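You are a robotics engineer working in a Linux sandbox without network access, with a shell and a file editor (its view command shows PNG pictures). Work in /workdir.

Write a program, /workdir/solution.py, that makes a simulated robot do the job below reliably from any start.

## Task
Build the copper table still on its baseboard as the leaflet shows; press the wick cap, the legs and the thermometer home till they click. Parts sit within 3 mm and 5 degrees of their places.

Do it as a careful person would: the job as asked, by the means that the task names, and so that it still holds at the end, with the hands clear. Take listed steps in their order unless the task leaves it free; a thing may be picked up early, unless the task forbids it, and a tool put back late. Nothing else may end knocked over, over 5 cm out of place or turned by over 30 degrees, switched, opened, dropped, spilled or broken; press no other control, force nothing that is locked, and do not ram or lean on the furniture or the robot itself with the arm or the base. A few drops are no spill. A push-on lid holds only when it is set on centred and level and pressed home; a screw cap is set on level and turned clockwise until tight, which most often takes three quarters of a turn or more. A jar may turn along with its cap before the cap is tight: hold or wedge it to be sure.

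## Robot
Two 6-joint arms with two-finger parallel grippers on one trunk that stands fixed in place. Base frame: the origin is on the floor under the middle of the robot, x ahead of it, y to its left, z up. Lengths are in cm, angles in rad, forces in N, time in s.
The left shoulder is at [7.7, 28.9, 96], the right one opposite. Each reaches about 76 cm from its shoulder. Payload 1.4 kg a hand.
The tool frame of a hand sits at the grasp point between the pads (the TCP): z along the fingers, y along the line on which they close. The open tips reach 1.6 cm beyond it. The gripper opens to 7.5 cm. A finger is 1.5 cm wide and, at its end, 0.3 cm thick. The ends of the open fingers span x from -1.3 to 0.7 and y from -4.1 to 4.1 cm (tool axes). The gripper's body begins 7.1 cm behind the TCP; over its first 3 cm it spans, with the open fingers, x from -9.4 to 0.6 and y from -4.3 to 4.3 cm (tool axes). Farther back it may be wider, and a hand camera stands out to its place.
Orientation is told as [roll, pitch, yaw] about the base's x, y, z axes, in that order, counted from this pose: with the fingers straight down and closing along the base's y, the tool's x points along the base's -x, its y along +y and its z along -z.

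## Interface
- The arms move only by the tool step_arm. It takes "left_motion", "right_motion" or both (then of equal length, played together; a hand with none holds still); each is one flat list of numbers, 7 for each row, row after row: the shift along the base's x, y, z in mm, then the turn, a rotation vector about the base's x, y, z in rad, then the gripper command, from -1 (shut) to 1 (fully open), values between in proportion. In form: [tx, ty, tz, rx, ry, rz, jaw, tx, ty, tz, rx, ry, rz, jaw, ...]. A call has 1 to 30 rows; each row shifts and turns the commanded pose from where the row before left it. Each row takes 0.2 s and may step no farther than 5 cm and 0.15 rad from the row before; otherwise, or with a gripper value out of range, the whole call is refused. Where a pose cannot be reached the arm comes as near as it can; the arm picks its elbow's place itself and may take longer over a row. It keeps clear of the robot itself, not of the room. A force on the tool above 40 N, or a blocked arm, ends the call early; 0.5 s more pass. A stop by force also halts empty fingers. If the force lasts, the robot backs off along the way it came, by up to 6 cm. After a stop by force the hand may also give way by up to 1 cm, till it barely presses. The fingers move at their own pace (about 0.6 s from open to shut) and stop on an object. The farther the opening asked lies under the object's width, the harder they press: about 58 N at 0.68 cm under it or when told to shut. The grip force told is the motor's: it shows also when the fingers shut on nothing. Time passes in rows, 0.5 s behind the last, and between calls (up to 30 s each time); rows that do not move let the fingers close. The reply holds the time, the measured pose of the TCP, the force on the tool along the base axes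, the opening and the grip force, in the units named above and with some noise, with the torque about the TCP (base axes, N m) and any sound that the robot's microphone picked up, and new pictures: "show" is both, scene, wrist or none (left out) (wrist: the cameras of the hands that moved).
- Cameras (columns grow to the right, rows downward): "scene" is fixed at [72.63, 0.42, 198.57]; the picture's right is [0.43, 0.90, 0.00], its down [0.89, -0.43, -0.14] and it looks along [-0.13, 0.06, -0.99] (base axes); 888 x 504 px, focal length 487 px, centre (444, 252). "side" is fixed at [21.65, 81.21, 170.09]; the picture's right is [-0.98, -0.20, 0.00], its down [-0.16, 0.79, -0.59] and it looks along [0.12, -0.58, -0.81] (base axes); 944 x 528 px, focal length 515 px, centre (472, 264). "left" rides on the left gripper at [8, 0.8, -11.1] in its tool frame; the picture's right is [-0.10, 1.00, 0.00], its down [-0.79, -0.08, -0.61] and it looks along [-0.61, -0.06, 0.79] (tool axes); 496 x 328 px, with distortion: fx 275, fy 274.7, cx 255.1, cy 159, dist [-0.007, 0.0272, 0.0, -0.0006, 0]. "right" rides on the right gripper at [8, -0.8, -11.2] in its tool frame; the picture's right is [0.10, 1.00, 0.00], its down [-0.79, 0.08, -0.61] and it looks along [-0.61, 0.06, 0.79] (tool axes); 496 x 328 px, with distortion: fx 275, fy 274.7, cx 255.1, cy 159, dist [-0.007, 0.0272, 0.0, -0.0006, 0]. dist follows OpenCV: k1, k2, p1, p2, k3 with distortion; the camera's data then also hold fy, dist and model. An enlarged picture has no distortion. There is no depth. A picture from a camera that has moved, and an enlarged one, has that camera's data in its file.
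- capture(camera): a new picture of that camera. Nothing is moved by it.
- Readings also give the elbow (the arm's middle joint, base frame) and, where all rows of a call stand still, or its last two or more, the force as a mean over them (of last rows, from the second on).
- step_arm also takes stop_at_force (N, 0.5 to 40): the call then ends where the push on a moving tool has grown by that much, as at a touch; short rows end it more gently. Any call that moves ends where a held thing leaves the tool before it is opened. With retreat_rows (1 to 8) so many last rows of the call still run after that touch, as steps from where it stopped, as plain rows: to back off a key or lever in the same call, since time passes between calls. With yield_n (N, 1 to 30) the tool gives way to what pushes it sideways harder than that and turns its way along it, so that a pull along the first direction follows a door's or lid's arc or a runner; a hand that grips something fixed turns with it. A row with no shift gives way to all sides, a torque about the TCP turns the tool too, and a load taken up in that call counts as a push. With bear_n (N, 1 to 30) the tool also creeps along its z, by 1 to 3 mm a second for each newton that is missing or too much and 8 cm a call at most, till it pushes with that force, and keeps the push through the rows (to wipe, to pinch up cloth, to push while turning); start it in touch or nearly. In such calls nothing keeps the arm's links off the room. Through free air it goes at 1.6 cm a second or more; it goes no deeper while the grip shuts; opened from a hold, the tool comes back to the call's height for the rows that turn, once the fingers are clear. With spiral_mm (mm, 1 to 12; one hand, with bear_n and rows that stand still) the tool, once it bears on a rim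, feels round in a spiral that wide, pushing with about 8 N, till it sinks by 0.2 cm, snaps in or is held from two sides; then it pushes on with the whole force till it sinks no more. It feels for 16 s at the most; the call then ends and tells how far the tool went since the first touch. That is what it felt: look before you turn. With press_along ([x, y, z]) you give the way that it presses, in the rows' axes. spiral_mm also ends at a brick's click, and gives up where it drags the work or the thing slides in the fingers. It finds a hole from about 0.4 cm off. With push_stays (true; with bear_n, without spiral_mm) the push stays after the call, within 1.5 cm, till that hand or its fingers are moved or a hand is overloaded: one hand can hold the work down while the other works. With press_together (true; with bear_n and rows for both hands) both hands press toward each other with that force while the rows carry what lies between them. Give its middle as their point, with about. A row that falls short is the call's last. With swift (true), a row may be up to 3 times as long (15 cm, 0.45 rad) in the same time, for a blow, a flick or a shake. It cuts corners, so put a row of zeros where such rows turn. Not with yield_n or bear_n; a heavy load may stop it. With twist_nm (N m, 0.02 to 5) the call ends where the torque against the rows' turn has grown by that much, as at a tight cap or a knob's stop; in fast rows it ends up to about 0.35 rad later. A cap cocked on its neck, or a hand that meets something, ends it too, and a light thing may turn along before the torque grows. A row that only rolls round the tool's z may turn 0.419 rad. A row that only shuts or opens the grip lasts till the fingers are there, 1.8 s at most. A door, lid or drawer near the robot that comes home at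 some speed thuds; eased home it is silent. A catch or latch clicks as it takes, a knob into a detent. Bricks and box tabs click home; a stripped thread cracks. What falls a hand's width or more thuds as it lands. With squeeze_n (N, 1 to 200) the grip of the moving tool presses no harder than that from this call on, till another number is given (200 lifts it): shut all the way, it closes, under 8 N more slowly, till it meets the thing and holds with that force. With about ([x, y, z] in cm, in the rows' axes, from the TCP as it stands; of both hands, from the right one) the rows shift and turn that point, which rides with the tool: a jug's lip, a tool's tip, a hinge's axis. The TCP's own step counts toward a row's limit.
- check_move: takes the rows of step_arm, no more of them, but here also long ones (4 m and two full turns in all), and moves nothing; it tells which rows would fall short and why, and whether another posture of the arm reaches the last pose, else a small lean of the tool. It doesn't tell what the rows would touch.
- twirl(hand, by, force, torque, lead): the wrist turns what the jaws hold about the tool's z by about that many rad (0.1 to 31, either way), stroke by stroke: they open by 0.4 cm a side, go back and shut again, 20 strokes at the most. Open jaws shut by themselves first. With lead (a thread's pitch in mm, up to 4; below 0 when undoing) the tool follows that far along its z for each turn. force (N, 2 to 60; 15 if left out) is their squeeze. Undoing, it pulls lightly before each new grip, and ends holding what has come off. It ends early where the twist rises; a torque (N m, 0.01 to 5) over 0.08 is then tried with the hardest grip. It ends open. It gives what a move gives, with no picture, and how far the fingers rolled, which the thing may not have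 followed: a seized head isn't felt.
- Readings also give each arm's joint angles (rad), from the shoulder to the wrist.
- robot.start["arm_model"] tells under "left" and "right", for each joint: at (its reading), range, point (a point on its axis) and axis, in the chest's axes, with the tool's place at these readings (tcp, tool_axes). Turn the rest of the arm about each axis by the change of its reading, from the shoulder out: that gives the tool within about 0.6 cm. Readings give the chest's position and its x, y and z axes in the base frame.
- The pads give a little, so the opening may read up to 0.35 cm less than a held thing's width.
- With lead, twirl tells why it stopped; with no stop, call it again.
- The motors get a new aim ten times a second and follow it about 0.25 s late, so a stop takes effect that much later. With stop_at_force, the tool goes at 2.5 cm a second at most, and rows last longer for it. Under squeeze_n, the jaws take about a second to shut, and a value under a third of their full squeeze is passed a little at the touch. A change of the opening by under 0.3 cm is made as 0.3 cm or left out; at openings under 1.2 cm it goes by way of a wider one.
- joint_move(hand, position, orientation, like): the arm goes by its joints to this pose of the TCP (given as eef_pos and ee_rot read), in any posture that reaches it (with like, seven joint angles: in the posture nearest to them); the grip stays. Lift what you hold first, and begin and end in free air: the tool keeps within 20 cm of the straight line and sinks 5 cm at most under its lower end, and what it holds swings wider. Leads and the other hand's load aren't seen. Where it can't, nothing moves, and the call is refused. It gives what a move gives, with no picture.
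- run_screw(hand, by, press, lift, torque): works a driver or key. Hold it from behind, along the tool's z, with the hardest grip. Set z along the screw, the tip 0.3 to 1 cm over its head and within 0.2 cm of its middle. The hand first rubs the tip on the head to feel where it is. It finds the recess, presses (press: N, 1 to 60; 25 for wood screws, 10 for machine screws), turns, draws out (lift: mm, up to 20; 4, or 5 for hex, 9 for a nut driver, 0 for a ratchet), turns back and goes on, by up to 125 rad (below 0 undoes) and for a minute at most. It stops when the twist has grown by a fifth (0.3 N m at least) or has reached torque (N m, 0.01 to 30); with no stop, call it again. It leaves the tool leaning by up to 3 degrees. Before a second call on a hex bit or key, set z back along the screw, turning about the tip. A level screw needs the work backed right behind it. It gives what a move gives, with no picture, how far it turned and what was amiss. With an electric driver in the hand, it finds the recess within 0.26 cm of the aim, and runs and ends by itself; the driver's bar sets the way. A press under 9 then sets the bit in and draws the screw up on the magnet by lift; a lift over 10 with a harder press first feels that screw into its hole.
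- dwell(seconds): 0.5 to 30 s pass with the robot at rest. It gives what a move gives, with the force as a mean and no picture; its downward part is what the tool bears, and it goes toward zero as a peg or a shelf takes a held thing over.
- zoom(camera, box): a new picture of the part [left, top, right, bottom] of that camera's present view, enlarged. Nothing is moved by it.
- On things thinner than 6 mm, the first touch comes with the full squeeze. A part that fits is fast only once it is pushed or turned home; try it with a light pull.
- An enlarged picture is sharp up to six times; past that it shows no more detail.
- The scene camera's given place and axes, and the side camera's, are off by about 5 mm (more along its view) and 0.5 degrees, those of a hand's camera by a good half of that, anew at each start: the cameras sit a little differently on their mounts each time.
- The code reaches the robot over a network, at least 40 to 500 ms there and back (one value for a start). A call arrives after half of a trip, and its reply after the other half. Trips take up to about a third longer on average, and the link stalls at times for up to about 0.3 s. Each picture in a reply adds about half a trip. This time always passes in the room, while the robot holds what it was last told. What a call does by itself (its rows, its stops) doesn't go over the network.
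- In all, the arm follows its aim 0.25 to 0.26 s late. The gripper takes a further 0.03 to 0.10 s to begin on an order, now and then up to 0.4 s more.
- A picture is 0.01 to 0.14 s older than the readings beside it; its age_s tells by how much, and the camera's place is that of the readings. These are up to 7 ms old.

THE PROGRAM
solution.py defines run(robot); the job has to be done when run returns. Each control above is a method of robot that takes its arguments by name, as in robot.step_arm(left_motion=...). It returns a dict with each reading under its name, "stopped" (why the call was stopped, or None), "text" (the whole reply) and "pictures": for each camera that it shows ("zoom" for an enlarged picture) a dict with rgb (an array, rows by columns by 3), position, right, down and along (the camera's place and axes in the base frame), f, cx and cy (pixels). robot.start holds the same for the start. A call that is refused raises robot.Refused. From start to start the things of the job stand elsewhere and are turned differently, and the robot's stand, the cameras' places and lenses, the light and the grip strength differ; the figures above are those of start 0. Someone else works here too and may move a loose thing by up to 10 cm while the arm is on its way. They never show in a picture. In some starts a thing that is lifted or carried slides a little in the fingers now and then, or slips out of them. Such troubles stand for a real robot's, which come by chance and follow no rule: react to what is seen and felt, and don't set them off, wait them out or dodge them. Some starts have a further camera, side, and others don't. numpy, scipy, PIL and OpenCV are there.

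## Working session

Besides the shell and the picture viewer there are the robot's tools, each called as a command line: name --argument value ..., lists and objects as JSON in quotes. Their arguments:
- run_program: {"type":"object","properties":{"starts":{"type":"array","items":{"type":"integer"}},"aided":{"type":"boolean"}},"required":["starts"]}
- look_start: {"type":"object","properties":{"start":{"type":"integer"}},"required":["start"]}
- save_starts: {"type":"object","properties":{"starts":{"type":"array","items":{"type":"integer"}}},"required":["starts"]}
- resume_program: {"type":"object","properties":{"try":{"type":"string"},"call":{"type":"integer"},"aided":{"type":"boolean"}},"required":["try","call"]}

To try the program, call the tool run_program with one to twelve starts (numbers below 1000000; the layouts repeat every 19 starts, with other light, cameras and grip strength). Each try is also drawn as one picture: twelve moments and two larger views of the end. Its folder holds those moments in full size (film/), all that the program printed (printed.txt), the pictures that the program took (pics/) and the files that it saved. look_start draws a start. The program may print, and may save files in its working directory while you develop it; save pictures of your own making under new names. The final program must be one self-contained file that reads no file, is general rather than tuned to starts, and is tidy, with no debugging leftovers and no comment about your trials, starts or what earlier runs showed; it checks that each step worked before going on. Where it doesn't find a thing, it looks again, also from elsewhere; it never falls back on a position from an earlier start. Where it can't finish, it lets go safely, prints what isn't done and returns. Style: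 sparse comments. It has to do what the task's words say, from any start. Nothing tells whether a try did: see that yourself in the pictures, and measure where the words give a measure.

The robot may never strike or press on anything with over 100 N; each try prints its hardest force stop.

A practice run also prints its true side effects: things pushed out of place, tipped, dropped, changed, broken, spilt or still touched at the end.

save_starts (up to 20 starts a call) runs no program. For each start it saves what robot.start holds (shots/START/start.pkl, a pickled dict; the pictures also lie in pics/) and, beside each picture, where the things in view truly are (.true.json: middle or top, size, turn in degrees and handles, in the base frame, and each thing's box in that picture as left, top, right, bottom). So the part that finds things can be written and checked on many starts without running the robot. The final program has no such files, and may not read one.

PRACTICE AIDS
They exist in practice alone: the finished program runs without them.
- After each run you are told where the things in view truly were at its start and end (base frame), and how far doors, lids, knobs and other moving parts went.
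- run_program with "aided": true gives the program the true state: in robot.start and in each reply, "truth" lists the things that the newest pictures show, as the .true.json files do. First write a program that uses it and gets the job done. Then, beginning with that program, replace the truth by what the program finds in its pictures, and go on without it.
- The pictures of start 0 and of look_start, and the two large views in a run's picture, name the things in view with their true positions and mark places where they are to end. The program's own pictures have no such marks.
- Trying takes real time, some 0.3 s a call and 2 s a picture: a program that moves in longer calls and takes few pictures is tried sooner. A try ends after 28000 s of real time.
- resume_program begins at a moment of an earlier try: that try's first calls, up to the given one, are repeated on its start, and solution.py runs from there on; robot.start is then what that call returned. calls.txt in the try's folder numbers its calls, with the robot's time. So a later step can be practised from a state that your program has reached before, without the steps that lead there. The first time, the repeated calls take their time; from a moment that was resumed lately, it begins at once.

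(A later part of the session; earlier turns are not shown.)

run_program --starts '[38,39,41,44,50,51]'

```text
start 38: the program ran to its end; ended at 1815 s after 902 calls; force stops 0; side effects: none; picture: runs/024_start38/film.png
truly, at the start (base frame, cm): still baseboard middle [48.0, 10.0, 78.4], turned -90.0 degrees; spirit burner middle [61.3, 15.0, 75.8], turned 80.0 degrees; stand ring middle [44.4, 39.3, 75.9], turned -88.0 degrees; copper boiler middle [28.9, 20.4, 78.4], turned -106.0 degrees; herb sieve middle [41.3, 58.6, 76.8], turned 163.0 degrees; onion head middle [43.6, -18.8, 78.9], turned -97.0 degrees; receiving glass middle [62.5, -20.2, 76.3], turned 81.0 degrees; copper cooler middle [31.6, -15.3, 77.9], turned -27.0 degrees; copper coil middle [80.7, -34.8, 76.6], turned 130.0 degrees; wick cap middle [33.0, -2.2, 75.3], turned -42.0 degrees; stand leg middle [54.7, -15.9, 79.6], turned -95.0 degrees; stand leg middle [54.4, -19.3, 79.6], turned -95.0 degrees; stand leg middle [54.1, -22.8, 79.6], turned -95.0 degrees; dial thermometer middle [62.5, 2.4, 75.8], turned -168.0 degrees; ring rest middle [44.4, 39.3, 74.9], turned -108.0 degrees; drilled parts block middle [53.9, -25.1, 75.1], turned -95.0 degrees
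truly, at the end (base frame, cm): still baseboard middle [47.9, 9.9, 78.4], turned -89.0 degrees; spirit burner middle [47.8, 18.4, 77.6], turned 81.0 degrees; stand ring middle [47.7, 18.4, 85.0], turned -90.0 degrees; copper boiler middle [47.7, 18.3, 87.1], turned -97.0 degrees; herb sieve middle [47.7, 18.3, 90.9], turned 114.0 degrees; onion head middle [47.6, 13.3, 95.3], turned -90.0 degrees; receiving glass middle [48.0, -1.9, 78.1], turned 93.0 degrees; copper cooler middle [47.9, 3.5, 85.9], turned -89.0 degrees; copper coil middle [47.8, 5.4, 87.2], turned 54.0 degrees; wick cap middle [47.8, 18.4, 79.9], turned -21.0 degrees; stand leg middle [53.6, 18.5, 80.8], turned -111.0 degrees; stand leg middle [44.8, 23.4, 80.8], turned -67.0 degrees; stand leg middle [44.9, 13.4, 80.8], turned -50.0 degrees; dial thermometer middle [47.6, 18.3, 98.8], turned -165.0 degrees
Trying again, as the right hand does not get to the glass.
Trying again, as the coil cannot be set in as it is held.
Trying again, as the coil is not where it was.
The still is built.

start 39: the program ran to its end; ended at 1838 s after 780 calls; force stops 0; side effects: none; picture: runs/024_start39/film.png
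truly, at the start (base frame, cm): still baseboard middle [55.6, 9.1, 78.4], turned -93.0 degrees; spirit burner middle [39.3, -4.9, 75.8], turned 151.0 degrees; stand ring middle [64.3, 38.4, 75.9], turned -66.0 degrees; copper boiler middle [44.1, 40.9, 78.4], turned -1.0 degrees; herb sieve middle [42.9, 56.0, 76.8], turned -7.0 degrees; onion head middle [51.8, -20.2, 78.9], turned -92.0 degrees; receiving glass middle [42.1, -29.9, 76.3], turned 64.0 degrees; copper cooler middle [39.9, -18.2, 77.9], turned -40.0 degrees; copper coil middle [41.1, -35.0, 76.6], turned -69.0 degrees; wick cap middle [45.1, 31.2, 75.3], turned -51.0 degrees; stand leg middle [64.5, -12.5, 79.6], turned -90.0 degrees; stand leg middle [64.5, -16.0, 79.6], turned -90.0 degrees; stand leg middle [64.5, -19.5, 79.6], turned -90.0 degrees; dial thermometer middle [75.4, -22.3, 75.8], turned 21.0 degrees
truly, at the end (base frame, cm): still baseboard middle [55.6, 9.1, 78.4], turned -93.0 degrees; spirit burner middle [56.2, 17.6, 77.6], turned -173.0 degrees; stand ring middle [56.2, 17.6, 85.0], turned -93.0 degrees; copper boiler middle [56.2, 17.5, 87.1], turned -25.0 degrees; herb sieve middle [56.2, 17.5, 90.9], turned -62.0 degrees; onion head middle [55.9, 12.6, 95.3], turned -93.0 degrees; receiving glass middle [54.9, -2.5, 78.1], turned 50.0 degrees; copper cooler middle [55.2, 2.7, 85.9], turned -93.0 degrees; copper coil middle [55.3, 4.6, 87.1], turned 161.0 degrees; wick cap middle [56.2, 17.6, 79.9], turned -54.0 degrees; stand leg middle [61.9, 17.3, 80.8], turned -123.0 degrees; stand leg middle [53.6, 22.8, 80.8], turned 1.0 degrees; stand leg middle [52.9, 12.8, 80.8], turned -101.0 degrees; dial thermometer middle [75.4, -22.3, 75.8], turned 21.0 degrees; safety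 goggles middle [-22.0, 78.0, 99.7], turned 105.0 degrees
Trying again, as the cap is not where it was.
Trying again, as the still is not where it was.
Trying again, as neither hand can bring the thermometer to its place.
Trying again, as neither hand can bring the thermometer to its place.
Trying again, as neither hand can bring the thermometer to its place.
Trying again, as neither hand can bring the thermometer to its place.
Trying again, as neither hand can bring the thermometer to its place.
Trying again, as neither hand can bring the thermometer to its place.
Trying again, as neither hand can bring the thermometer to its place.
Trying again, as neither hand can bring the thermometer to its place.
Not in place: thermometer.

start 41: the program ran to its end; ended at 2228 s after 1241 calls; force stops 0; side effects: none; picture: runs/024_start41/film.png
truly, at the start (base frame, cm): still baseboard middle [53.0, 5.0, 78.4], turned -90.0 degrees; spirit burner middle [38.0, 13.6, 75.8], turned -131.0 degrees; stand ring middle [52.1, 38.6, 75.9], turned -73.0 degrees; copper boiler middle [36.1, 46.4, 78.4], turned -6.0 degrees; herb sieve middle [33.0, 25.6, 76.8], turned -3.0 degrees; onion head middle [45.9, -27.2, 78.9], turned -86.0 degrees; receiving glass middle [36.7, -1.6, 76.3], turned -38.0 degrees; copper cooler middle [34.2, -20.6, 77.9], turned 25.0 degrees; copper coil middle [72.3, -36.8, 76.6], turned 3.0 degrees; wick cap middle [66.8, 8.2, 75.3], turned 5.0 degrees; stand leg middle [56.4, -21.8, 79.6], turned -88.0 degrees; stand leg middle [56.5, -25.3, 79.6], turned -88.0 degrees; stand leg middle [56.6, -28.8, 79.6], turned -88.0 degrees; dial thermometer middle [65.4, -2.0, 75.8], turned 131.0 degrees; drilled parts block middle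 [56.7, -31.0, 75.1], turned -88.0 degrees; ring rest middle [52.1, 38.6, 74.9], turned -93.0 degrees
truly, at the end (base frame, cm): still baseboard middle [52.8, 5.0, 78.4], turned -89.0 degrees; spirit burner middle [52.7, 13.5, 77.6], turned -130.0 degrees; stand ring middle [52.7, 13.5, 85.0], turned -89.0 degrees; copper boiler middle [52.7, 13.4, 87.1], turned -56.0 degrees; herb sieve middle [52.7, 13.4, 90.9], turned 0.0 degrees; onion head middle [52.7, 8.4, 95.3], turned -89.0 degrees; receiving glass middle [53.0, -6.8, 78.1], turned -17.0 degrees; copper cooler middle [52.8, -1.4, 85.9], turned -91.0 degrees; copper coil middle [52.8, 0.5, 87.2], turned 59.0 degrees; wick cap middle [52.7, 13.5, 79.9], turned 45.0 degrees; stand leg middle [58.5, 13.6, 80.8], turned -30.0 degrees; stand leg middle [49.9, 8.5, 80.8], turned -48.0 degrees; stand leg middle [49.8, 18.5, 80.8], turned -47.0 degrees; dial thermometer middle [52.6, 13.4, 98.8], turned -163.0 degrees
Trying again, as a pose is out of the left arm's reach.
Trying again, as the sieve is not where it was.
Trying again, as the coil does not go in.
The still is built.

start 44: the program ran to its end; ended at 1063 s after 518 calls; force stops 0; side effects: none; picture: runs/024_start44/film.png
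truly, at the start (base frame, cm): still baseboard middle [52.9, 12.3, 78.4], turned -89.0 degrees; spirit burner middle [38.0, 10.3, 75.8], turned -156.0 degrees; stand ring middle [54.8, 38.2, 75.9], turned -97.0 degrees; copper boiler middle [38.1, 32.0, 78.4], turned 81.0 degrees; herb sieve middle [50.0, 56.0, 76.8], turned -174.0 degrees; onion head middle [48.8, -18.1, 78.9], turned -81.0 degrees; receiving glass middle [35.0, -5.2, 76.3], turned 87.0 degrees; copper cooler middle [35.8, -18.7, 77.9], turned -71.0 degrees; copper coil middle [62.2, -5.4, 76.6], turned -14.0 degrees; wick cap middle [37.6, 2.7, 75.3], turned 148.0 degrees; stand leg middle [69.9, -16.4, 79.6], turned -117.0 degrees; stand leg middle [68.3, -19.5, 79.6], turned -117.0 degrees; stand leg middle [66.7, -22.7, 79.6], turned -117.0 degrees; dial thermometer middle [48.0, -32.4, 75.8], turned -43.0 degrees; ring rest middle [54.8, 38.2, 74.9], turned -117.0 degrees
truly, at the end (base frame, cm): still baseboard middle [52.8, 12.2, 78.4], turned -89.0 degrees; spirit burner middle [52.7, 20.7, 77.6], turned -122.0 degrees; stand ring middle [52.7, 20.7, 85.0], turned -88.0 degrees; copper boiler middle [38.1, 32.0, 78.4], turned 81.0 degrees; herb sieve middle [50.0, 56.0, 76.8], turned -174.0 degrees; onion head middle [48.8, -18.1, 78.9], turned -81.0 degrees; receiving glass middle [35.0, -5.2, 76.3], turned 87.0 degrees; copper cooler middle [35.8, -18.7, 77.9], turned -71.0 degrees; copper coil middle [62.2, -5.4, 76.6], turned -14.0 degrees; wick cap middle [52.7, 20.7, 79.9], turned 78.0 degrees; stand leg middle [58.5, 20.8, 80.8], turned -74.0 degrees; stand leg middle [49.9, 15.7, 80.8], turned -55.0 degrees; stand leg middle [49.7, 25.7, 80.8], turned -93.0 degrees; dial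 thermometer middle [48.0, -32.4, 75.8], turned -43.0 degrees
Trying again, as the left arm was stopped: stopped in row 6 (left hand): the held thing left the tool; the commanded pose is now the measured one.
Trying again, as neither hand can bring the leg to its place.
Trying again, as neither hand can bring the leg to its place.
Trying again, as neither hand can bring the leg to its place.
Trying again, as neither hand can bring the leg to its place.
Trying again, as neither hand can bring the leg to its place.
Trying again, as neither hand can bring the leg to its place.
Trying again, as neither hand can bring the leg to its place.
Trying again, as neither hand can bring the leg to its place.
Not in place: leg, boiler, sieve, glass, cooler, coil, head, thermometer.

start 50: the program ran to its end; ended at 1818 s after 865 calls; force stops 0; side effects: none; picture: runs/024_start50/film.png
truly, at the start (base frame, cm): still baseboard middle [48.8, -3.3, 78.4], turned -147.0 degrees; spirit burner middle [43.8, 17.5, 75.8], turned -88.0 degrees; stand ring middle [54.1, 33.5, 75.9], turned -79.0 degrees; copper boiler middle [32.4, 29.7, 78.4], turned -93.0 degrees; herb sieve middle [38.2, 41.8, 76.8], turned -7.0 degrees; onion head middle [39.9, -36.8, 78.9], turned 95.0 degrees; receiving glass middle [25.9, -11.2, 76.3], turned -137.0 degrees; copper cooler middle [26.3, -32.7, 77.9], turned -30.0 degrees; copper coil middle [72.6, -51.4, 76.6], turned 104.0 degrees; wick cap middle [27.3, 8.9, 75.3], turned -7.0 degrees; stand leg middle [54.5, -22.5, 79.6], turned -90.0 degrees; stand leg middle [54.5, -26.0, 79.6], turned -90.0 degrees; stand leg middle [54.5, -29.5, 79.6], turned -90.0 degrees; dial thermometer middle [62.3, -32.2, 75.8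], turned -65.0 degrees; ring rest middle [54.1, 33.5, 74.9], turned -99.0 degrees; drilled parts block middle [54.5, -31.7, 75.1], turned -90.0 degrees
truly, at the end (base frame, cm): still baseboard middle [48.8, -3.3, 78.4], turned -147.0 degrees; spirit burner middle [55.8, 1.3, 77.6], turned -107.0 degrees; stand ring middle [55.8, 1.3, 85.0], turned -147.0 degrees; copper boiler middle [55.7, 1.3, 87.1], turned -132.0 degrees; herb sieve middle [55.7, 1.3, 90.9], turned -50.0 degrees; onion head middle [51.5, -1.4, 95.3], turned -148.0 degrees; receiving glass middle [39.0, -9.7, 78.1], turned 176.0 degrees; copper cooler middle [43.3, -6.8, 85.9], turned -147.0 degrees; copper coil middle [44.8, -5.7, 87.1], turned 27.0 degrees; wick cap middle [55.8, 1.3, 79.9], turned 45.0 degrees; stand leg middle [59.0, -3.6, 80.8], turned -48.0 degrees; stand leg middle [58.6, 6.4, 80.8], turned -67.0 degrees; stand leg middle [50.1, 1.0, 80.8], turned -55.0 degrees; dial thermometer middle [55.7, 1.3, 98.8], turned -175.0 degrees
Trying again, as a pose is out of the right arm's reach.
The still is built.

start 51: the program ran to its end; ended at 2251 s after 1176 calls; force stops 0; side effects: none; picture: runs/024_start51/film.png
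truly, at the start (base frame, cm): still baseboard middle [50.0, 11.6, 78.4], turned 83.0 degrees; spirit burner middle [65.3, 12.0, 75.8], turned -98.0 degrees; stand ring middle [63.4, 38.6, 75.9], turned -93.0 degrees; copper boiler middle [45.3, 42.2, 78.4], turned -116.0 degrees; herb sieve middle [47.0, 57.1, 76.8], turned -47.0 degrees; onion head middle [47.7, -16.8, 78.9], turned -88.0 degrees; receiving glass middle [50.8, -34.9, 76.3], turned -125.0 degrees; copper cooler middle [38.5, -24.2, 77.9], turned 97.0 degrees; copper coil middle [65.0, -20.0, 76.6], turned -14.0 degrees; wick cap middle [37.9, -11.5, 75.3], turned 124.0 degrees; stand leg middle [59.1, -9.9, 79.6], turned -90.0 degrees; stand leg middle [59.1, -13.4, 79.6], turned -90.0 degrees; stand leg middle [59.2, -16.9, 79.6], turned -90.0 degrees; dial thermometer middle [64.7, 1.3, 75.8], turned -50.0 degrees; drilled parts block middle [59.2, -19.1, 75.1], turned -90.0 degrees
truly, at the end (base frame, cm): still baseboard middle [50.0, 11.6, 78.4], turned 83.0 degrees; spirit burner middle [49.0, 3.2, 77.6], turned -86.0 degrees; stand ring middle [49.0, 3.2, 85.0], turned -157.0 degrees; copper boiler middle [49.0, 3.2, 87.1], turned -163.0 degrees; herb sieve middle [49.0, 3.2, 90.9], turned -104.0 degrees; onion head middle [49.6, 8.1, 95.3], turned 83.0 degrees; receiving glass middle [51.4, 23.3, 78.1], turned 8.0 degrees; copper cooler middle [50.8, 18.0, 85.9], turned 82.0 degrees; copper coil middle [50.5, 16.1, 87.1], turned -40.0 degrees; wick cap middle [49.0, 3.2, 79.9], turned 147.0 degrees; stand leg middle [52.5, 7.8, 80.8], turned -38.0 degrees; stand leg middle [51.3, -2.2, 80.8], turned -68.0 degrees; stand leg middle [43.3, 3.9, 80.8], turned -57.0 degrees; dial thermometer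 middle [49.0, 3.2, 98.8], turned -7.0 degrees
Trying again, as the head does not go in.
The still is built.
```

```bash
cd /workdir; for s in 38 39 41 44 50 51; do echo "== $s"; grep "MISHAP\|END\|step | [^/]\|out of reach\|respun -\?[1-9]" runs/024_start$s/log.txt | cut -c1-190 | uniq -f2 | head -12; grep STEP runs/024_start$s/log.txt | tail -1; done; grep -v 'seek#\|trim' runs/024_start44/log.txt | awk '/STEP leg/{f=1} f' | grep -v measure | cut -c1-210 | head -70
```

```text
== 38
[158 314s]    step |  / heard: snap
[535 1006s] MISHAP the right hand does not get to the glass
[645 1240s] MISHAP the coil cannot be set in as it is held
[669 1293s] MISHAP the coil is not where it was
[891 1789s]    step |  / heard: snap
[902 1810s] END real 3418
[847 1686s] STEP thermometer 0 real 3185 cpu 748 mem 387
== 39
[92 242s] MISHAP the cap is not where it was
[139 332s]    step |  / heard: snap
[685 1596s] MISHAP the still is not where it was
[752 1778s] MISHAP neither hand can bring the thermometer to its place
[780 1778s] END real 3199
[780 1778s] STEP thermometer 7 real 3199 cpu 649 mem 279
== 41
[136 273s] MISHAP a pose is out of the left arm's reach
[137 275s]    step |  / left hand out of reach, approached as far as the arm can: row 5 (row 5: the arm is stretched; short by 0.5 cm and 0.017 rad)
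[138 276s]    step |  / left hand out of reach, approached as far as the arm can: row 4 (row 4: the arm is stretched; short by 0.3 cm and 0.017 rad)
[170 328s]    step |  / heard: snap
[513 878s] MISHAP the sieve is not where it was
[947 1692s] MISHAP the coil does not go in
[1229 2207s]    step |  / heard: snap
[1241 2226s] END real 4620
[1190 2145s] STEP thermometer 0 real 4466 cpu 1090 mem 357
== 44
[122 422s]    step | stopped in row 6 (left hand): the held thing left the tool; the commanded pose is now the measured one / stopped in row 6 (left hand): the held thing left the tool; the 
[122 422s] MISHAP the left arm was stopped: stopped in row 6 (left hand): the held thing left the tool; the commanded pose is now the measured one
[217 560s]    step |  / heard: snap
[497 994s] MISHAP neither hand can bring the leg to its place
[518 994s] END real 2157
[518 994s] STEP leg 7 real 2156 cpu 671 mem 325
== 50
[137 304s]    step |  / heard: snap
[602 1225s] MISHAP a pose is out of the right arm's reach
[855 1792s]    step |  / heard: snap
[865 1816s] END real 3429
[814 1695s] STEP thermometer 0 real 3207 cpu 720 mem 303
== 51
[135 273s]    step |  / heard: snap
[955 1848s] MISHAP the head does not go in
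[1164 2230s]    step |  / heard: snap
[1176 2248s] END real 4547
[1099 2116s] STEP thermometer 0 real 4367 cpu 1099 mem 345
[229 580s] STEP leg 0 real 1345 cpu 471 mem 325
[229 580s]   choose leg 2.61 right lean 72 z 8.0
[240 602s]   took leg w 0.88 local [ 0.2  2.1  0.6 -0.2 -1.8 -0.1]
[242 607s]   carried leg w 0.88 lean 72
[243 613s]   post left
[277 665s]    lower False 1.28 F [-0.2, -0.5, 0.3]
[280 668s]    bear 3 dev [ -3.7  -1.9 -11.5  -0.7   1.1   0.4] F [-2.7, -2.5, 2.9] [0.14, -0.13, -0.01] lean 74
[282 668s]   enter True
[283 672s]    bear 3 dev [-0.5 -0.1 -0.2  0.4 -0.5  0.1] F [2.6, 2.9, 3.6] [-0.1, 0.19, 0.0] lean 73
[284 675s]    step |  / heard: snap
[284 675s]    stroke 16 True dev [ 0.4  1.2 -0.4  1.  -0.6  0.8]
[285 677s]    bear 0 dev [ 0.2  0.2  1.6  0.1 -0.2  0. ] F [6.1, 6.0, -2.1] [-0.08, -0.09, -0.06] lean 74
[286 678s]   pressed True
[294 698s] SEATED [ 0.1 -0.1 -0.2 -0.3 -0.   0.1]
[297 698s]   glance leaf 0.86 base 0.67 bloc 0.77 ring 0.68 boil 0.62 head 0.64 cool 0.58 siev 0.57 burn 0.51 cap 0.52 coil 0.62 ther 0.52 leg 0.40 leg 0.49 leg 0.51 glas 0.37 rest 0.44
[297 698s] STEP leg 0 real 1510 cpu 506 mem 325
[297 698s]   choose leg 1.21 right lean 48 z 6.5
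[309 722s]   took leg w 0.86 local [-5.6  2.2 -2.6 -0.2 -1.6 -0.3]
[313 729s]   carried leg w 0.86 lean 49
[314 734s]   post left
[340 768s]    lower True 1.37 F [-0.9, -0.1, -0.1]
[342 768s]   enter True
[343 771s]    bear 3 dev [-0.6 -0.6 -2.4 -0.1  0.1 -0. ] F [1.3, 1.6, 3.0] [0.01, 0.0, -0.01] lean 50
[344 774s]    step |  / heard: snap
[344 774s]    stroke 16 True dev [-0.1 -0.5 -2.9 -0.  -0.  -0.1]
[345 776s]    bear 0 dev [ 0.3  0.5  1.1  0.1 -0.   0. ] F [2.1, 1.1, -1.2] [0.02, -0.08, -0.04] lean 50
[345 776s]   pressed True
[352 794s] SEATED [-0.4 -0.6 -0.3 -0.3  0.1  0.1]
[355 794s]   glance leaf 0.86 base 0.67 bloc 0.77 ring 0.68 boil 0.61 head 0.63 cool 0.60 siev 0.59 burn 0.53 cap 0.51 coil 0.63 ther 0.53 leg 0.40 leg 0.36 leg 0.49 glas 0.38 rest 0.44
[355 794s] STEP leg 0 real 1652 cpu 533 mem 325
[355 794s]   choose leg 1.90 right lean 64 z 6.5
[366 814s]   took leg w 0.86 local [-2.   2.2 -0.6 -0.2 -1.8 -0.2]
[368 819s]   carried leg w 0.86 lean 62
[369 825s]   post left
[394 856s]    lower False 1.78 F [-0.7, -0.9, 4.0]
[397 861s]    bear 3 dev [ -1.5  -2.1 -10.2  -0.8   0.5   0. ] F [-1.9, -1.1, 1.3] [0.13, -0.12, 0.02] lean 65
[399 861s]   enter True
[400 864s]    bear 3 dev [-0.2 -0.3 -0.8  0.  -0.   0. ] F [1.0, 0.4, 4.8] [-0.11, 0.1, 0.04] lean 64
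[401 868s]    step |  / heard: snap
[401 868s]    stroke 16 True dev [-0.4  0.2 -2.4  0.5 -0.3  0.1]
[402 869s]    bear 0 dev [ 0.7  0.5  2.4  0.5 -0.4 -0.1] F [-1.2, -1.3, 1.0] [0.07, 0.03, -0.05] lean 65
[402 869s]   pressed True
[410 889s] SEATED [-0.2  0.2 -0.4  0.1 -0.1 -0. ]
[413 889s]   glance leaf 0.86 base 0.68 bloc 0.77 ring 0.68 boil 0.61 head 0.63 cool 0.60 siev 0.57 burn 0.52 cap 0.51 coil 0.62 ther 0.52 leg 0.40 leg 0.36 leg 0.36 glas 0.36 rest 0.44
[413 889s] STEP ring 0 real 1805 cpu 563 mem 325
[413 889s]   detour coil 3.28 [33.84 44.6  76.65]
[413 889s]   detour thermometer 3.29 [ 46.5  -32.33  75.8 ]
[413 889s]   choose ring 0.41 left lean 8 z 0.4
[424 911s]   took ring w 2.29 local [ 1.6  0.4  1.9 -0.6 -0.1  0.1]
[426 915s]   carried ring w 2.29 lean 9
[427 923s]   post right
[442 944s]    lower False 1.13 F [-0.4, 0.3, 3.8]
[445 948s]    bear 3 dev [-0.2  0.3 -0.5  0.1  0.  -0. ] F [1.0, -1.0, 3.3] [0.14, 0.08, 0.04] lean 9
[448 952s]    bear 3 dev [-0.   0.1 -0.   0.   0.   0. ] F [-0.7, 0.5, 2.9] [0.11, 0.03, 0.01] lean 9
[448 952s]   enter False
[459 968s]    lower True 1.49 F [1.2, 0.1, 2.2]
[461 968s]   enter True
[462 972s]    bear 3 dev [-0.1  0.1 -1.2  0.  -0.1 -0.1] F [-0.5, -0.2, 0.4] [-0.12, -0.18, -0.04] lean 8
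[463 973s]    bear 0 dev [ 0.  -0.1  0.2 -0.  -0.  -0.1] F [0.0, 0.3, -1.1] [0.04, 0.05, -0.01] lean 8
[465 973s]   pressed True
[472 994s] SEATED [-0.4  0.3  0.2  0.3 -0.   0.7]
[475 994s]   glance leaf 0.86 base 0.65 bloc 0.77 ring 0.68 boil 0.62 head 0.64 cool 0.59 siev 0.58 burn 0.45 cap 0.47 coil 0.62 ther 0.54 **leg 0.19 leg 0.36 **leg 0.21 glas 0.36 rest 0.50
[486 994s]   find leg scene sure 0.38 [58.81 20.09 81.09  1.  ]
[486 994s]   find leg scene UNSURE 0.32 [28.02 -7.79 74.51  0.  ]
[497 994s]   find leg side sure 0.34 [27.34 -7.67 74.49 -0.  ]
[497 994s] STEP leg 0 real 2079 cpu 642 mem 325
[497 994s]   choose leg inf
[497 994s]   detour leg inf None
[497 994s] MISHAP neither hand can bring the leg to its place
[497 994s]   recovered [(3.67, None), (2.27, None)]
```

```bash
cd /workdir; show(){ awk -v a=$2 -v b=$3 '{n=substr($1,2)+0} n>=a&&n<=b' runs/024_start$1/log.txt | grep -v "${4:-xxxx}" | cut -c1-${5:-150}; }; echo 44; show 44 112 175 'trim\|register'; echo 39; show 39 88 106 'trim' ; show 39 660 700 'trim' ; echo 38; show 38 526 540
```

```text
44
[115 410s]     seek#17 spot burner score 0.62 n 320 strain 0.4 [-0.2 -0.2  0.5  0.   0.2  0. ]
[121 419s]     seek#18 gauge burner score 0.64 n 280 strain 0.2 [ 0.3  0.4 -0.2 -0.  -0.2  0. ]
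[121 419s]   took burner w 5.02 local [-0.4  0.5 -0.6 -0.3 -0.8 -0. ]
[122 422s]    step | stopped in row 6 (left hand): the held thing left the tool; the commanded pose is now the measured one / stopped in row 6 (left h
[122 422s]   !! carry the left arm was stopped: stopped in row 6 (left hand): the held thing left the tool; the commanded pose is now the measured one
[122 422s]   !! seat the left arm was stopped: stopped in row 6 (left hand): the held thing left the tool; the commanded pose is now the measured one
[122 422s] MISHAP the left arm was stopped: stopped in row 6 (left hand): the held thing left the tool; the commanded pose is now the measured one
[123 423s]   recovered [(0.0, None), (7.5, None)]
[127 428s]   glance leaf 0.88 base 0.66 bloc 0.81 ring 0.67 boil 0.61 head 0.63 cool 0.60 siev 0.61 **burn 0.57 cap 0.63 coil 0.62 ther 0.54 leg 0.48 
[138 428s]   find burner scene sure 0.69 [40.99 10.34 75.79  1.  ]
[138 428s] STEP burner 2 real 1149 cpu 432 mem 325
[138 428s]   detour coil 3.28 [33.84 44.6  76.65]
[138 428s]   detour thermometer 3.29 [ 46.5  -32.33  75.8 ]
[138 428s]   choose burner 0.28 left lean 16 z 2.0
[140 444s]     seek#20 spot burner score 0.69 n 269 strain 4.1 [ 2.4 -0.5  2.2  0.2 -0.4 -0. ]
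[144 449s]     seek#21 spot burner score 0.64 n 303 strain 0.4 [-0.2 -0.4  0.7 -0.  -0.  -0. ]
[148 454s]     seek#22 gauge burner score 0.60 n 263 strain 0.1 [ 0.6 -0.2 -0.1 -0.1  0.1  0. ]
[148 454s]   took burner w 5.06 local [-1.5  0.1 -0.5 -0.1 -0.2  0.2]
[150 458s]     seek#23 gauge burner score 0.59 n 212 strain 0.1 [-0.4  0.2  0.5 -0.2  0.5  0. ]
[150 458s]   carried burner w 5.06 lean 16
[151 464s]   post right
[153 464s]     seek#26 gauge burner score 0.51 n 258 strain 0.3 [-1.1  0.3  1.1 -0.1  0.3  0. ]
[153 464s]    measure [-3.2 -1.6 25.3 -0.2  0.5 -0.1]
[158 470s]     seek#29 gauge burner score 0.49 n 349 strain 0.2 [-0.1  0.2 -0.2  0.2 -0.1 -0. ]
[158 470s]    measure [ 1.2  0.4 12.3  0.6 -0.3  0.1]
[161 474s]     seek#32 gauge burner score 0.45 n 350 strain 0.9 [ 1.  -0.3 -0.8  0.  -0.7 -0. ]
[161 474s]    measure [ 1.7  0.4 10.4  0.6 -1.   0.1]
[164 478s]     seek#35 gauge burner score 0.51 n 345 strain 0.5 [-0.5  0.2  0.8  0.1  0.5  0. ]
[164 478s]    measure [-1.3 -0.2  8.4  0.1 -0.2 -0.3]
[167 481s]     seek#38 gauge burner score 0.50 n 346 strain 0.2 [-0.4 -0.2  0.2  0.   0.2  0. ]
[167 481s]    measure [ 0.8 -0.7 10.8 -0.3 -0.2 -0.2]
[170 485s]    lower True 1.08 F [2.9, -2.0, 3.1]
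[172 485s]     seek#41 gauge burner score 0.53 n 261 strain 0.1 [-0.1 -0.1 -0.2  0.1  0.5  0. ]
[172 485s]    measure [-0.4 -0.1  0.5 -0.1  0.3 -0. ]
[172 485s]   enter True
[173 488s]    bear 3 dev [-0.4  0.1 -0.1 -0.  -0.  -0. ] F [2.8, -0.7, 5.3] [0.08, 0.15, -0.02] lean 17
[174 489s]    bear 0 dev [ 0.3 -0.1  0.4 -0.  -0.1 -0. ] F [-0.9, -0.8, 1.2] [0.01, 0.0, 0.0] lean 17
39
[90 231s]   glance leaf 0.90 base 0.72 bloc 0.83 ring 0.71 boil 0.69 head 0.67 cool 0.67 siev 0.71 burn 0.54 cap 0.78 coil 0.66 ther 0.52 leg 0.50 leg
[90 231s] STEP cap 0 real 714 cpu 182 mem 279
[90 231s]   choose cap 2.04 left lean 16 z 1.4
[92 242s]     seek#38 spot cap score 0.01 n 230 strain 0.2 [-0.1  2.1 -0.  -0.   0.  -0. ]
[92 242s]   !! take the cap is not where it was
[92 242s] MISHAP the cap is not where it was
[92 242s]   recovered [(4.06, None), (7.5, None)]
[96 248s]   glance leaf 0.90 base 0.72 bloc 0.83 ring 0.70 boil 0.71 head 0.67 cool 0.66 siev 0.72 burn 0.55 **cap 0.78 coil 0.66 ther 0.52 leg 0.50 l
[97 248s]     seek#39 register baseboard score 0.72 n 958 strain 0.1 [ 0.1 -0.1 -0.3 -0.1 -0.1 -0. ]
[660 1530s]     seek#328 register sieve score 0.51 n 186 strain 0.1 [ 0.1 -0.2  0.2 -0.   0.1 -0. ]
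[660 1530s]     seek#329 gauge head score 0.71 n 116 strain 0.1 [ 0.1  0.1 -0.3  0.2 -0.1  0. ]
[661 1530s]     seek#330 register sieve score 0.63 n 869 strain 0.4 [ 0.2  0.1 -1.  -0.1  0.  -0.1]
[662 1530s]     seek#331 register sieve score 0.52 n 1080 strain 0.3 [ 0.   0.2 -0.5  0.1  0.  -0.1]
[662 1530s]     seek#332 measure head score 0.54 n 500 strain 0.2 [-0.3 -0.4  0.3  0.1  0.1  0.2]
[662 1530s]    measure [ 0.   1.6 41.5  0.5 -0.1  0.5]
[664 1547s]     seek#333 register sieve score 0.70 n 24 strain 0.0 [ 0.1 -0.1  0.1 -0.  -0.   0. ]
[665 1547s]     seek#334 register sieve score 0.52 n 181 strain 0.1 [ 0.1 -0.1 -0.  -0.   0.1 -0. ]
[665 1547s]     seek#335 gauge head score 0.70 n 116 strain 0.1 [-0.  -0.   0.2  0.2  0.   0.1]
[666 1547s]     seek#336 register sieve score 0.63 n 854 strain 0.2 [ 0.2 -0.2 -0.7 -0.  -0.  -0. ]
[667 1547s]     seek#337 register sieve score 0.52 n 1097 strain 0.1 [-0.1  0.1 -0.2  0.  -0.  -0. ]
[667 1547s]     seek#338 measure head score 0.55 n 505 strain 0.0 [ 0.3 -0.2 -0.4 -0.   0.   0. ]
[667 1547s]    measure [-0.6 -0.  38.8  0.3 -0.   0.2]
[669 1560s]     seek#339 register sieve score 0.63 n 34 strain 0.0 [ 0.3  0.1 -0.2  0.  -0.   0. ]
[670 1560s]     seek#340 register sieve score 0.52 n 169 strain 0.1 [ 0.4 -0.3  0.3 -0.   0.1 -0. ]
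[670 1560s]     seek#341 gauge head score 0.69 n 115 strain 0.0 [-0.2 -0.  -0.1  0.1  0.   0. ]
[671 1560s]     seek#342 register sieve score 0.64 n 852 strain 0.0 [ 0.  -0.  -0.3 -0.  -0.   0. ]
[672 1560s]     seek#343 register sieve score 0.51 n 1097 strain 0.0 [ 0.1 -0.   0.   0.   0.   0. ]
[672 1560s]     seek#344 measure head score 0.55 n 513 strain 0.0 [-0.1  0.1  0.1 -0.  -0.  -0. ]
[672 1560s]    measure [-0.6  0.  33.9  0.4  0.2  0.2]
[674 1576s]    lower True 1.29 F [3.8, 0.5, -0.2]
[676 1579s]     seek#345 register sieve score 0.61 n 45 strain 0.2 [ 0.8  0.  -0.1  0.  -0.   0. ]
[677 1579s]     seek#346 register sieve score 0.44 n 116 strain 0.1 [ 0.1 -0.2  0.4  0.1  0.  -0. ]
[677 1579s]     seek#347 gauge head score 0.70 n 115 strain 0.2 [ 0.1  0.3 -0.   0.2 -0.   0.2]
[678 1579s]     seek#348 register sieve score 0.62 n 861 strain 0.0 [ 0.  -0.1 -0.3 -0.  -0.   0. ]
[679 1579s]     seek#349 register sieve score 0.53 n 1097 strain 0.1 [-0.   0.1 -0.2 -0.  -0.   0.1]
[679 1579s]     seek#350 measure head score 0.48 n 526 strain 0.2 [-0.5 -0.4 -0.  -0.2  0.1 -0.1]
[679 1579s]    measure [ 0.2 -0.2 15.7  0.4  0.1  0. ]
[683 1596s]    lower True 1.57 F [3.0, 0.7, 0.4]
[684 1596s]     seek#351 register sieve score 0.65 n 55 strain 0.0 [-0.  -0.2  0.3  0.  -0.  -0. ]
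[685 1596s]     seek#352 register sieve score 0.50 n 54 strain 0.1 [ 0.1 -0.5 -0.4 -0.   0.   0. ]
[685 1596s]   !! measure the still is not where it was
[685 1596s]   !! enter the still is not where it was
[685 1596s]   !! seat the still is not where it was
[685 1596s] MISHAP the still is not where it was
[687 1604s]   recovered [(2.16, 'head'), (3.16, None)]
[693 1618s]   glance leaf 0.90 base 0.64 bloc 0.85 ring 0.76 boil 0.68 head 0.70 cool 0.65 siev 0.67 burn 0.65 cap 0.57 coil 0.54 ther 0.54 leg 0.28 l
[693 1618s] STEP head 1 real 2771 cpu 546 mem 279
[695 1632s]     seek#353 gauge head score 0.72 n 115 strain 0.1 [ 0.3 -0.2 -0.   0.2 -0.2  0.3]
[695 1632s]   carried head w 2.16 lean 53
[696 1640s]   post right
[697 1640s]     seek#354 register sieve score 0.62 n 30 strain 1.0 [-1.9 -0.1 -0.1  0.   0.1 -0.1]
[698 1640s]     seek#355 register sieve score 0.51 n 224 strain 0.3 [-0.  -0.7 -0.7 -0.1  0.   0. ]
[698 1640s]     seek#356 gauge head score 0.69 n 116 strain 0.0 [-0.1  0.1 -0.2  0.   0.   0.1]
[699 1640s]     seek#357 register sieve score 0.62 n 1045 strain 0.1 [ 0.1 -0.  -0.6 -0.1 -0.  -0. ]
[700 1640s]     seek#358 register sieve score 0.53 n 1046 strain 0.2 [-0.2  0.1  0.1 -0.1 -0.1  0.1]
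[700 1640s]     seek#359 measure head score 0.56 n 514 strain 1.8 [ 2.8 -0.7  1.   0.3 -0.   0.3]
[700 1640s]    measure [-0.3  4.7 39.9  1.5  1.4  1.5]
38
[526 980s]   glance leaf 0.90 base 0.84 bloc 0.94 ring 0.76 boil 0.60 head 0.77 cool 0.72 siev 0.70 burn 0.61 cap 0.56 coil 0.75 ther 0.35 leg 0.42 le
[526 980s] STEP glass 0 real 1959 cpu 445 mem 387
[526 980s]   choose glass 0.46 right lean 32 z 3.4
[528 989s]     seek#249 spot glass score 0.46 n 581 strain 3.9 [ 3.1  2.3  2.1 -0.2 -0.2 -0. ]
[529 992s]    trim [ 3.4  0.3  1.5  0.  -0.6 -0.1]
[531 996s]    trim [ 2.1 -0.4  1.5 -0.7 -0.4 -0.1]
[532 996s]     seek#250 spot glass score 0.44 n 715 strain 3.2 [-1.3  0.2  1.  -0.  -0.8  0. ]
[533 999s]    trim [ 3.   0.7  0.3 -0.3  0.6  0. ]
[534 1001s]    trim [ 0.3  0.  -0.3 -0.5  1.3 -0. ]
[535 1006s]    trim [-4.7 -0.9 -6.5 -0.4  1.1 -0. ]
[535 1006s]   !! take the right hand does not get to the glass
[535 1006s] MISHAP the right hand does not get to the glass
[536 1008s]   recovered [(2.53, None), (5.17, None)]
[540 1013s]   glance leaf 0.90 base 0.85 bloc 0.94 ring 0.75 boil 0.61 head 0.77 cool 0.72 siev 0.69 burn 0.61 cap 0.56 coil 0.75 ther 0.41 leg 0.42 l
[540 1013s] STEP glass 1 real 1985 cpu 449 mem 387
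[540 1013s]   choose glass 0.54 right lean 48 z 3.4
```

```bash
cd /workdir; show(){ awk -v a=$2 -v b=$3 '{n=substr($1,2)+0} n>=a&&n<=b' runs/024_start$1/log.txt | grep -v "${4:-xxxx}" | cut -c1-${5:-150}; }; echo 39; grep "thermometer" runs/024_start39/log.txt | head -6 | cut -c1-140; echo 38; show 38 622 700 'trim\|register\|glance' 120 | head -40; echo 41; show 41 122 140 'register'; echo 50; show 50 590 620 'register\|trim\|glance'
```

```text
39
[12 8s]   find thermometer scene sure 0.57 [ 75.3  -23.96  75.79   0.01]
[44 125s]   detour thermometer inf None
[44 125s]   detour thermometer inf None
[310 708s]   detour thermometer inf None
[310 708s]   detour thermometer inf None
[752 1778s] STEP thermometer 0 real 3111 cpu 617 mem 279
38
[623 1186s]     seek#298 seat cooler score 0.57 n 316 strain 0.6 [ 0.5  0.6 -0.7 -0.6  0.9 -0.1]
[625 1202s] SEATED [-0.4 -0.5 -1.1 -0.3  0.2  0.5]
[629 1202s] STEP coil 0 real 2320 cpu 519 mem 387
[629 1202s]   choose coil inf
[629 1202s]   detour coil 6.39 [ 36.2  -34.    76.65]
[631 1216s]     seek#299 spot coil score 0.55 n 301 strain 3.9 [ 3.   4.2  2.5 -3.2 -2.9  0.2]
[635 1222s]     seek#300 spot coil score 0.53 n 244 strain 1.2 [ 0.1 -0.7 -0.3 -1.  -0.9  1. ]
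[642 1234s]     seek#301 gauge coil score 0.40 n 220 strain 5.7 [-0.9  1.8 -1.6 -0.9  0.9  0.2]
[642 1234s]   took coil w 0.49 local [-0.6  2.1 -0.8 -1.1  1.  -1.1]
[645 1240s]     seek#302 gauge coil score 0.45 n 233 strain 9.7 [  1.2   3.4   6.    0.9  13.8 -10.7]
[645 1240s]   !! carry the coil cannot be set in as it is held
[645 1240s]   !! set_down the coil cannot be set in as it is held
[645 1240s] MISHAP the coil cannot be set in as it is held
[645 1240s]   recovered [(2.53, None), (0.49, 'coil')]
[650 1246s] STEP coil 1 real 2368 cpu 527 mem 387
[653 1265s]     seek#303 gauge coil score 0.41 n 245 strain 2.4 [ 1.3  0.7 -1.  -1.2 -1.2 -4.6]
[655 1267s]     seek#304 gauge coil score 0.39 n 251 strain 0.4 [-0.7  1.5  0.5 -1.  -0.1 -1.3]
[655 1267s]   carried coil w 0.48 lean 50
[661 1274s]    lower True 1.3 F [-0.9, -0.1, 1.1]
[665 1278s]     seek#305 spot coil score 0.34 n 403 strain 14.4 [ 5.  -8.  -4.4  0.  13.8 -5.5]
[665 1278s]   set down
[667 1289s]   choose coil 2.79 left lean 84 z 4.8
[669 1293s]     seek#306 spot coil score 0.25 n 404 strain 5.5 [ 1.4 10.7 -0.2  2.8 -4.3  3.6]
[669 1293s]   !! take the coil is not where it was
[669 1293s] MISHAP the coil is not where it was
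[669 1293s]   recovered [(6.7, None), (1.89, None)]
[685 1297s]   find coil scene sure 0.59 [32.69 28.82 76.66 -0.01]
[685 1297s] STEP coil 2 real 2494 cpu 579 mem 387
[685 1297s]   choose coil 0.22 left lean 84 z 9.0
[687 1339s]     seek#308 spot coil score 0.61 n 267 strain 1.5 [ 0.   1.7 -1.7  0.5 -5.9  0.7]
[690 1343s]     seek#309 spot coil score 0.60 n 335 strain 0.8 [ 0.3  0.4 -0.9 -1.   3.3 -0.1]
[696 1356s]     seek#310 gauge coil score 0.59 n 338 strain 2.8 [ 1.4 -0.5 -1.  -0.3  0.4 -0.2]
[696 1356s]   took coil w 1.79 local [-0.1 -1.6 -0.5  0.  -0.3 -0.2]
[700 1369s]     seek#311 gauge coil score 0.70 n 318 strain 1.1 [-1.7 -0.  -1.   0.2 -0.   0.8]
[700 1369s]   carried coil w 1.77 lean 83
41
[126 241s]   glance leaf 0.88 base 0.68 bloc 0.85 ring 0.73 boil 0.67 head 0.68 cool 0.68 siev 0.75 burn 0.52 cap 0.76 coil 0.57 ther 0.47 leg 0.52 le
[126 241s] STEP cap 0 real 831 cpu 232 mem 346
[126 241s]   choose cap 3.53 left lean 40 z 1.4
[126 241s]   detour cap 5.18 [35. 14. 74.]
[128 254s]     seek#46 spot cap score 0.79 n 219 strain 4.8 [ 0.7 -0.3 -2.6 -0.2  0.  -0. ]
[131 257s]     seek#47 spot cap score 0.72 n 269 strain 4.9 [ 2.7 -1.4 -0.2  0.1  0.5 -0. ]
[133 268s]    trim [ 1.8  0.2 -2.   0.2 -0.5  0.3]
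[134 270s]    trim [-1.2 -1.5 -1.1  0.4  0.2  0.1]
[135 272s]    trim [-2.9 -1.1 -2.7  0.5  0.5  0.1]
[136 273s]   !! take a pose is out of the left arm's reach
[136 273s] MISHAP a pose is out of the left arm's reach
[137 275s]    step |  / left hand out of reach, approached as far as the arm can: row 5 (row 5: the arm is stretched; short by 0.5 cm and 0.017 rad)
[138 276s]    step |  / left hand out of reach, approached as far as the arm can: row 4 (row 4: the arm is stretched; short by 0.3 cm and 0.017 rad)
[140 280s]   recovered [(2.58, 'cap'), (7.5, None)]
50
[592 1196s]     seek#289 seat cooler score 0.54 n 399 strain 0.3 [-0.4  0.1 -0.8  0.7 -0.  -0.3]
[594 1211s] SEATED [-0.6 -0.   0.1  0.4 -0.2 -0.5]
[599 1211s] STEP coil 0 real 2304 cpu 507 mem 303
[599 1211s]   choose coil inf
[599 1211s]   detour coil 5.23 [35.6  21.84 76.65]
[601 1223s]     seek#290 spot coil score 0.58 n 406 strain 3.5 [-1.2  2.7  2.6  3.1  1.4 -0.5]
[602 1225s]   !! take a pose is out of the right arm's reach
[602 1225s] MISHAP a pose is out of the right arm's reach
[603 1226s]   recovered [(2.55, None), (6.66, None)]
[610 1232s] STEP coil 1 real 2327 cpu 512 mem 303
[610 1232s]   choose coil inf
[610 1232s]   detour coil 5.95 [41.6  15.84 76.65]
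[612 1248s]     seek#291 spot coil score 0.54 n 292 strain 0.1 [ 0.3 -0.6 -0.3 -1.1 -0.7  0.1]
[614 1250s]     seek#292 spot coil score 0.54 n 239 strain 0.3 [-0.2 -0.7 -0.   0.6  0.3 -0.1]
[619 1258s]     seek#293 gauge coil score 0.48 n 178 strain 0.4 [ 0.5  0.7 -0.1  0.3  0.4 -0.4]
[619 1258s]   took coil w 0.48 local [-0.1  0.4 -1.1 -0.6  0.6  0.5]
```

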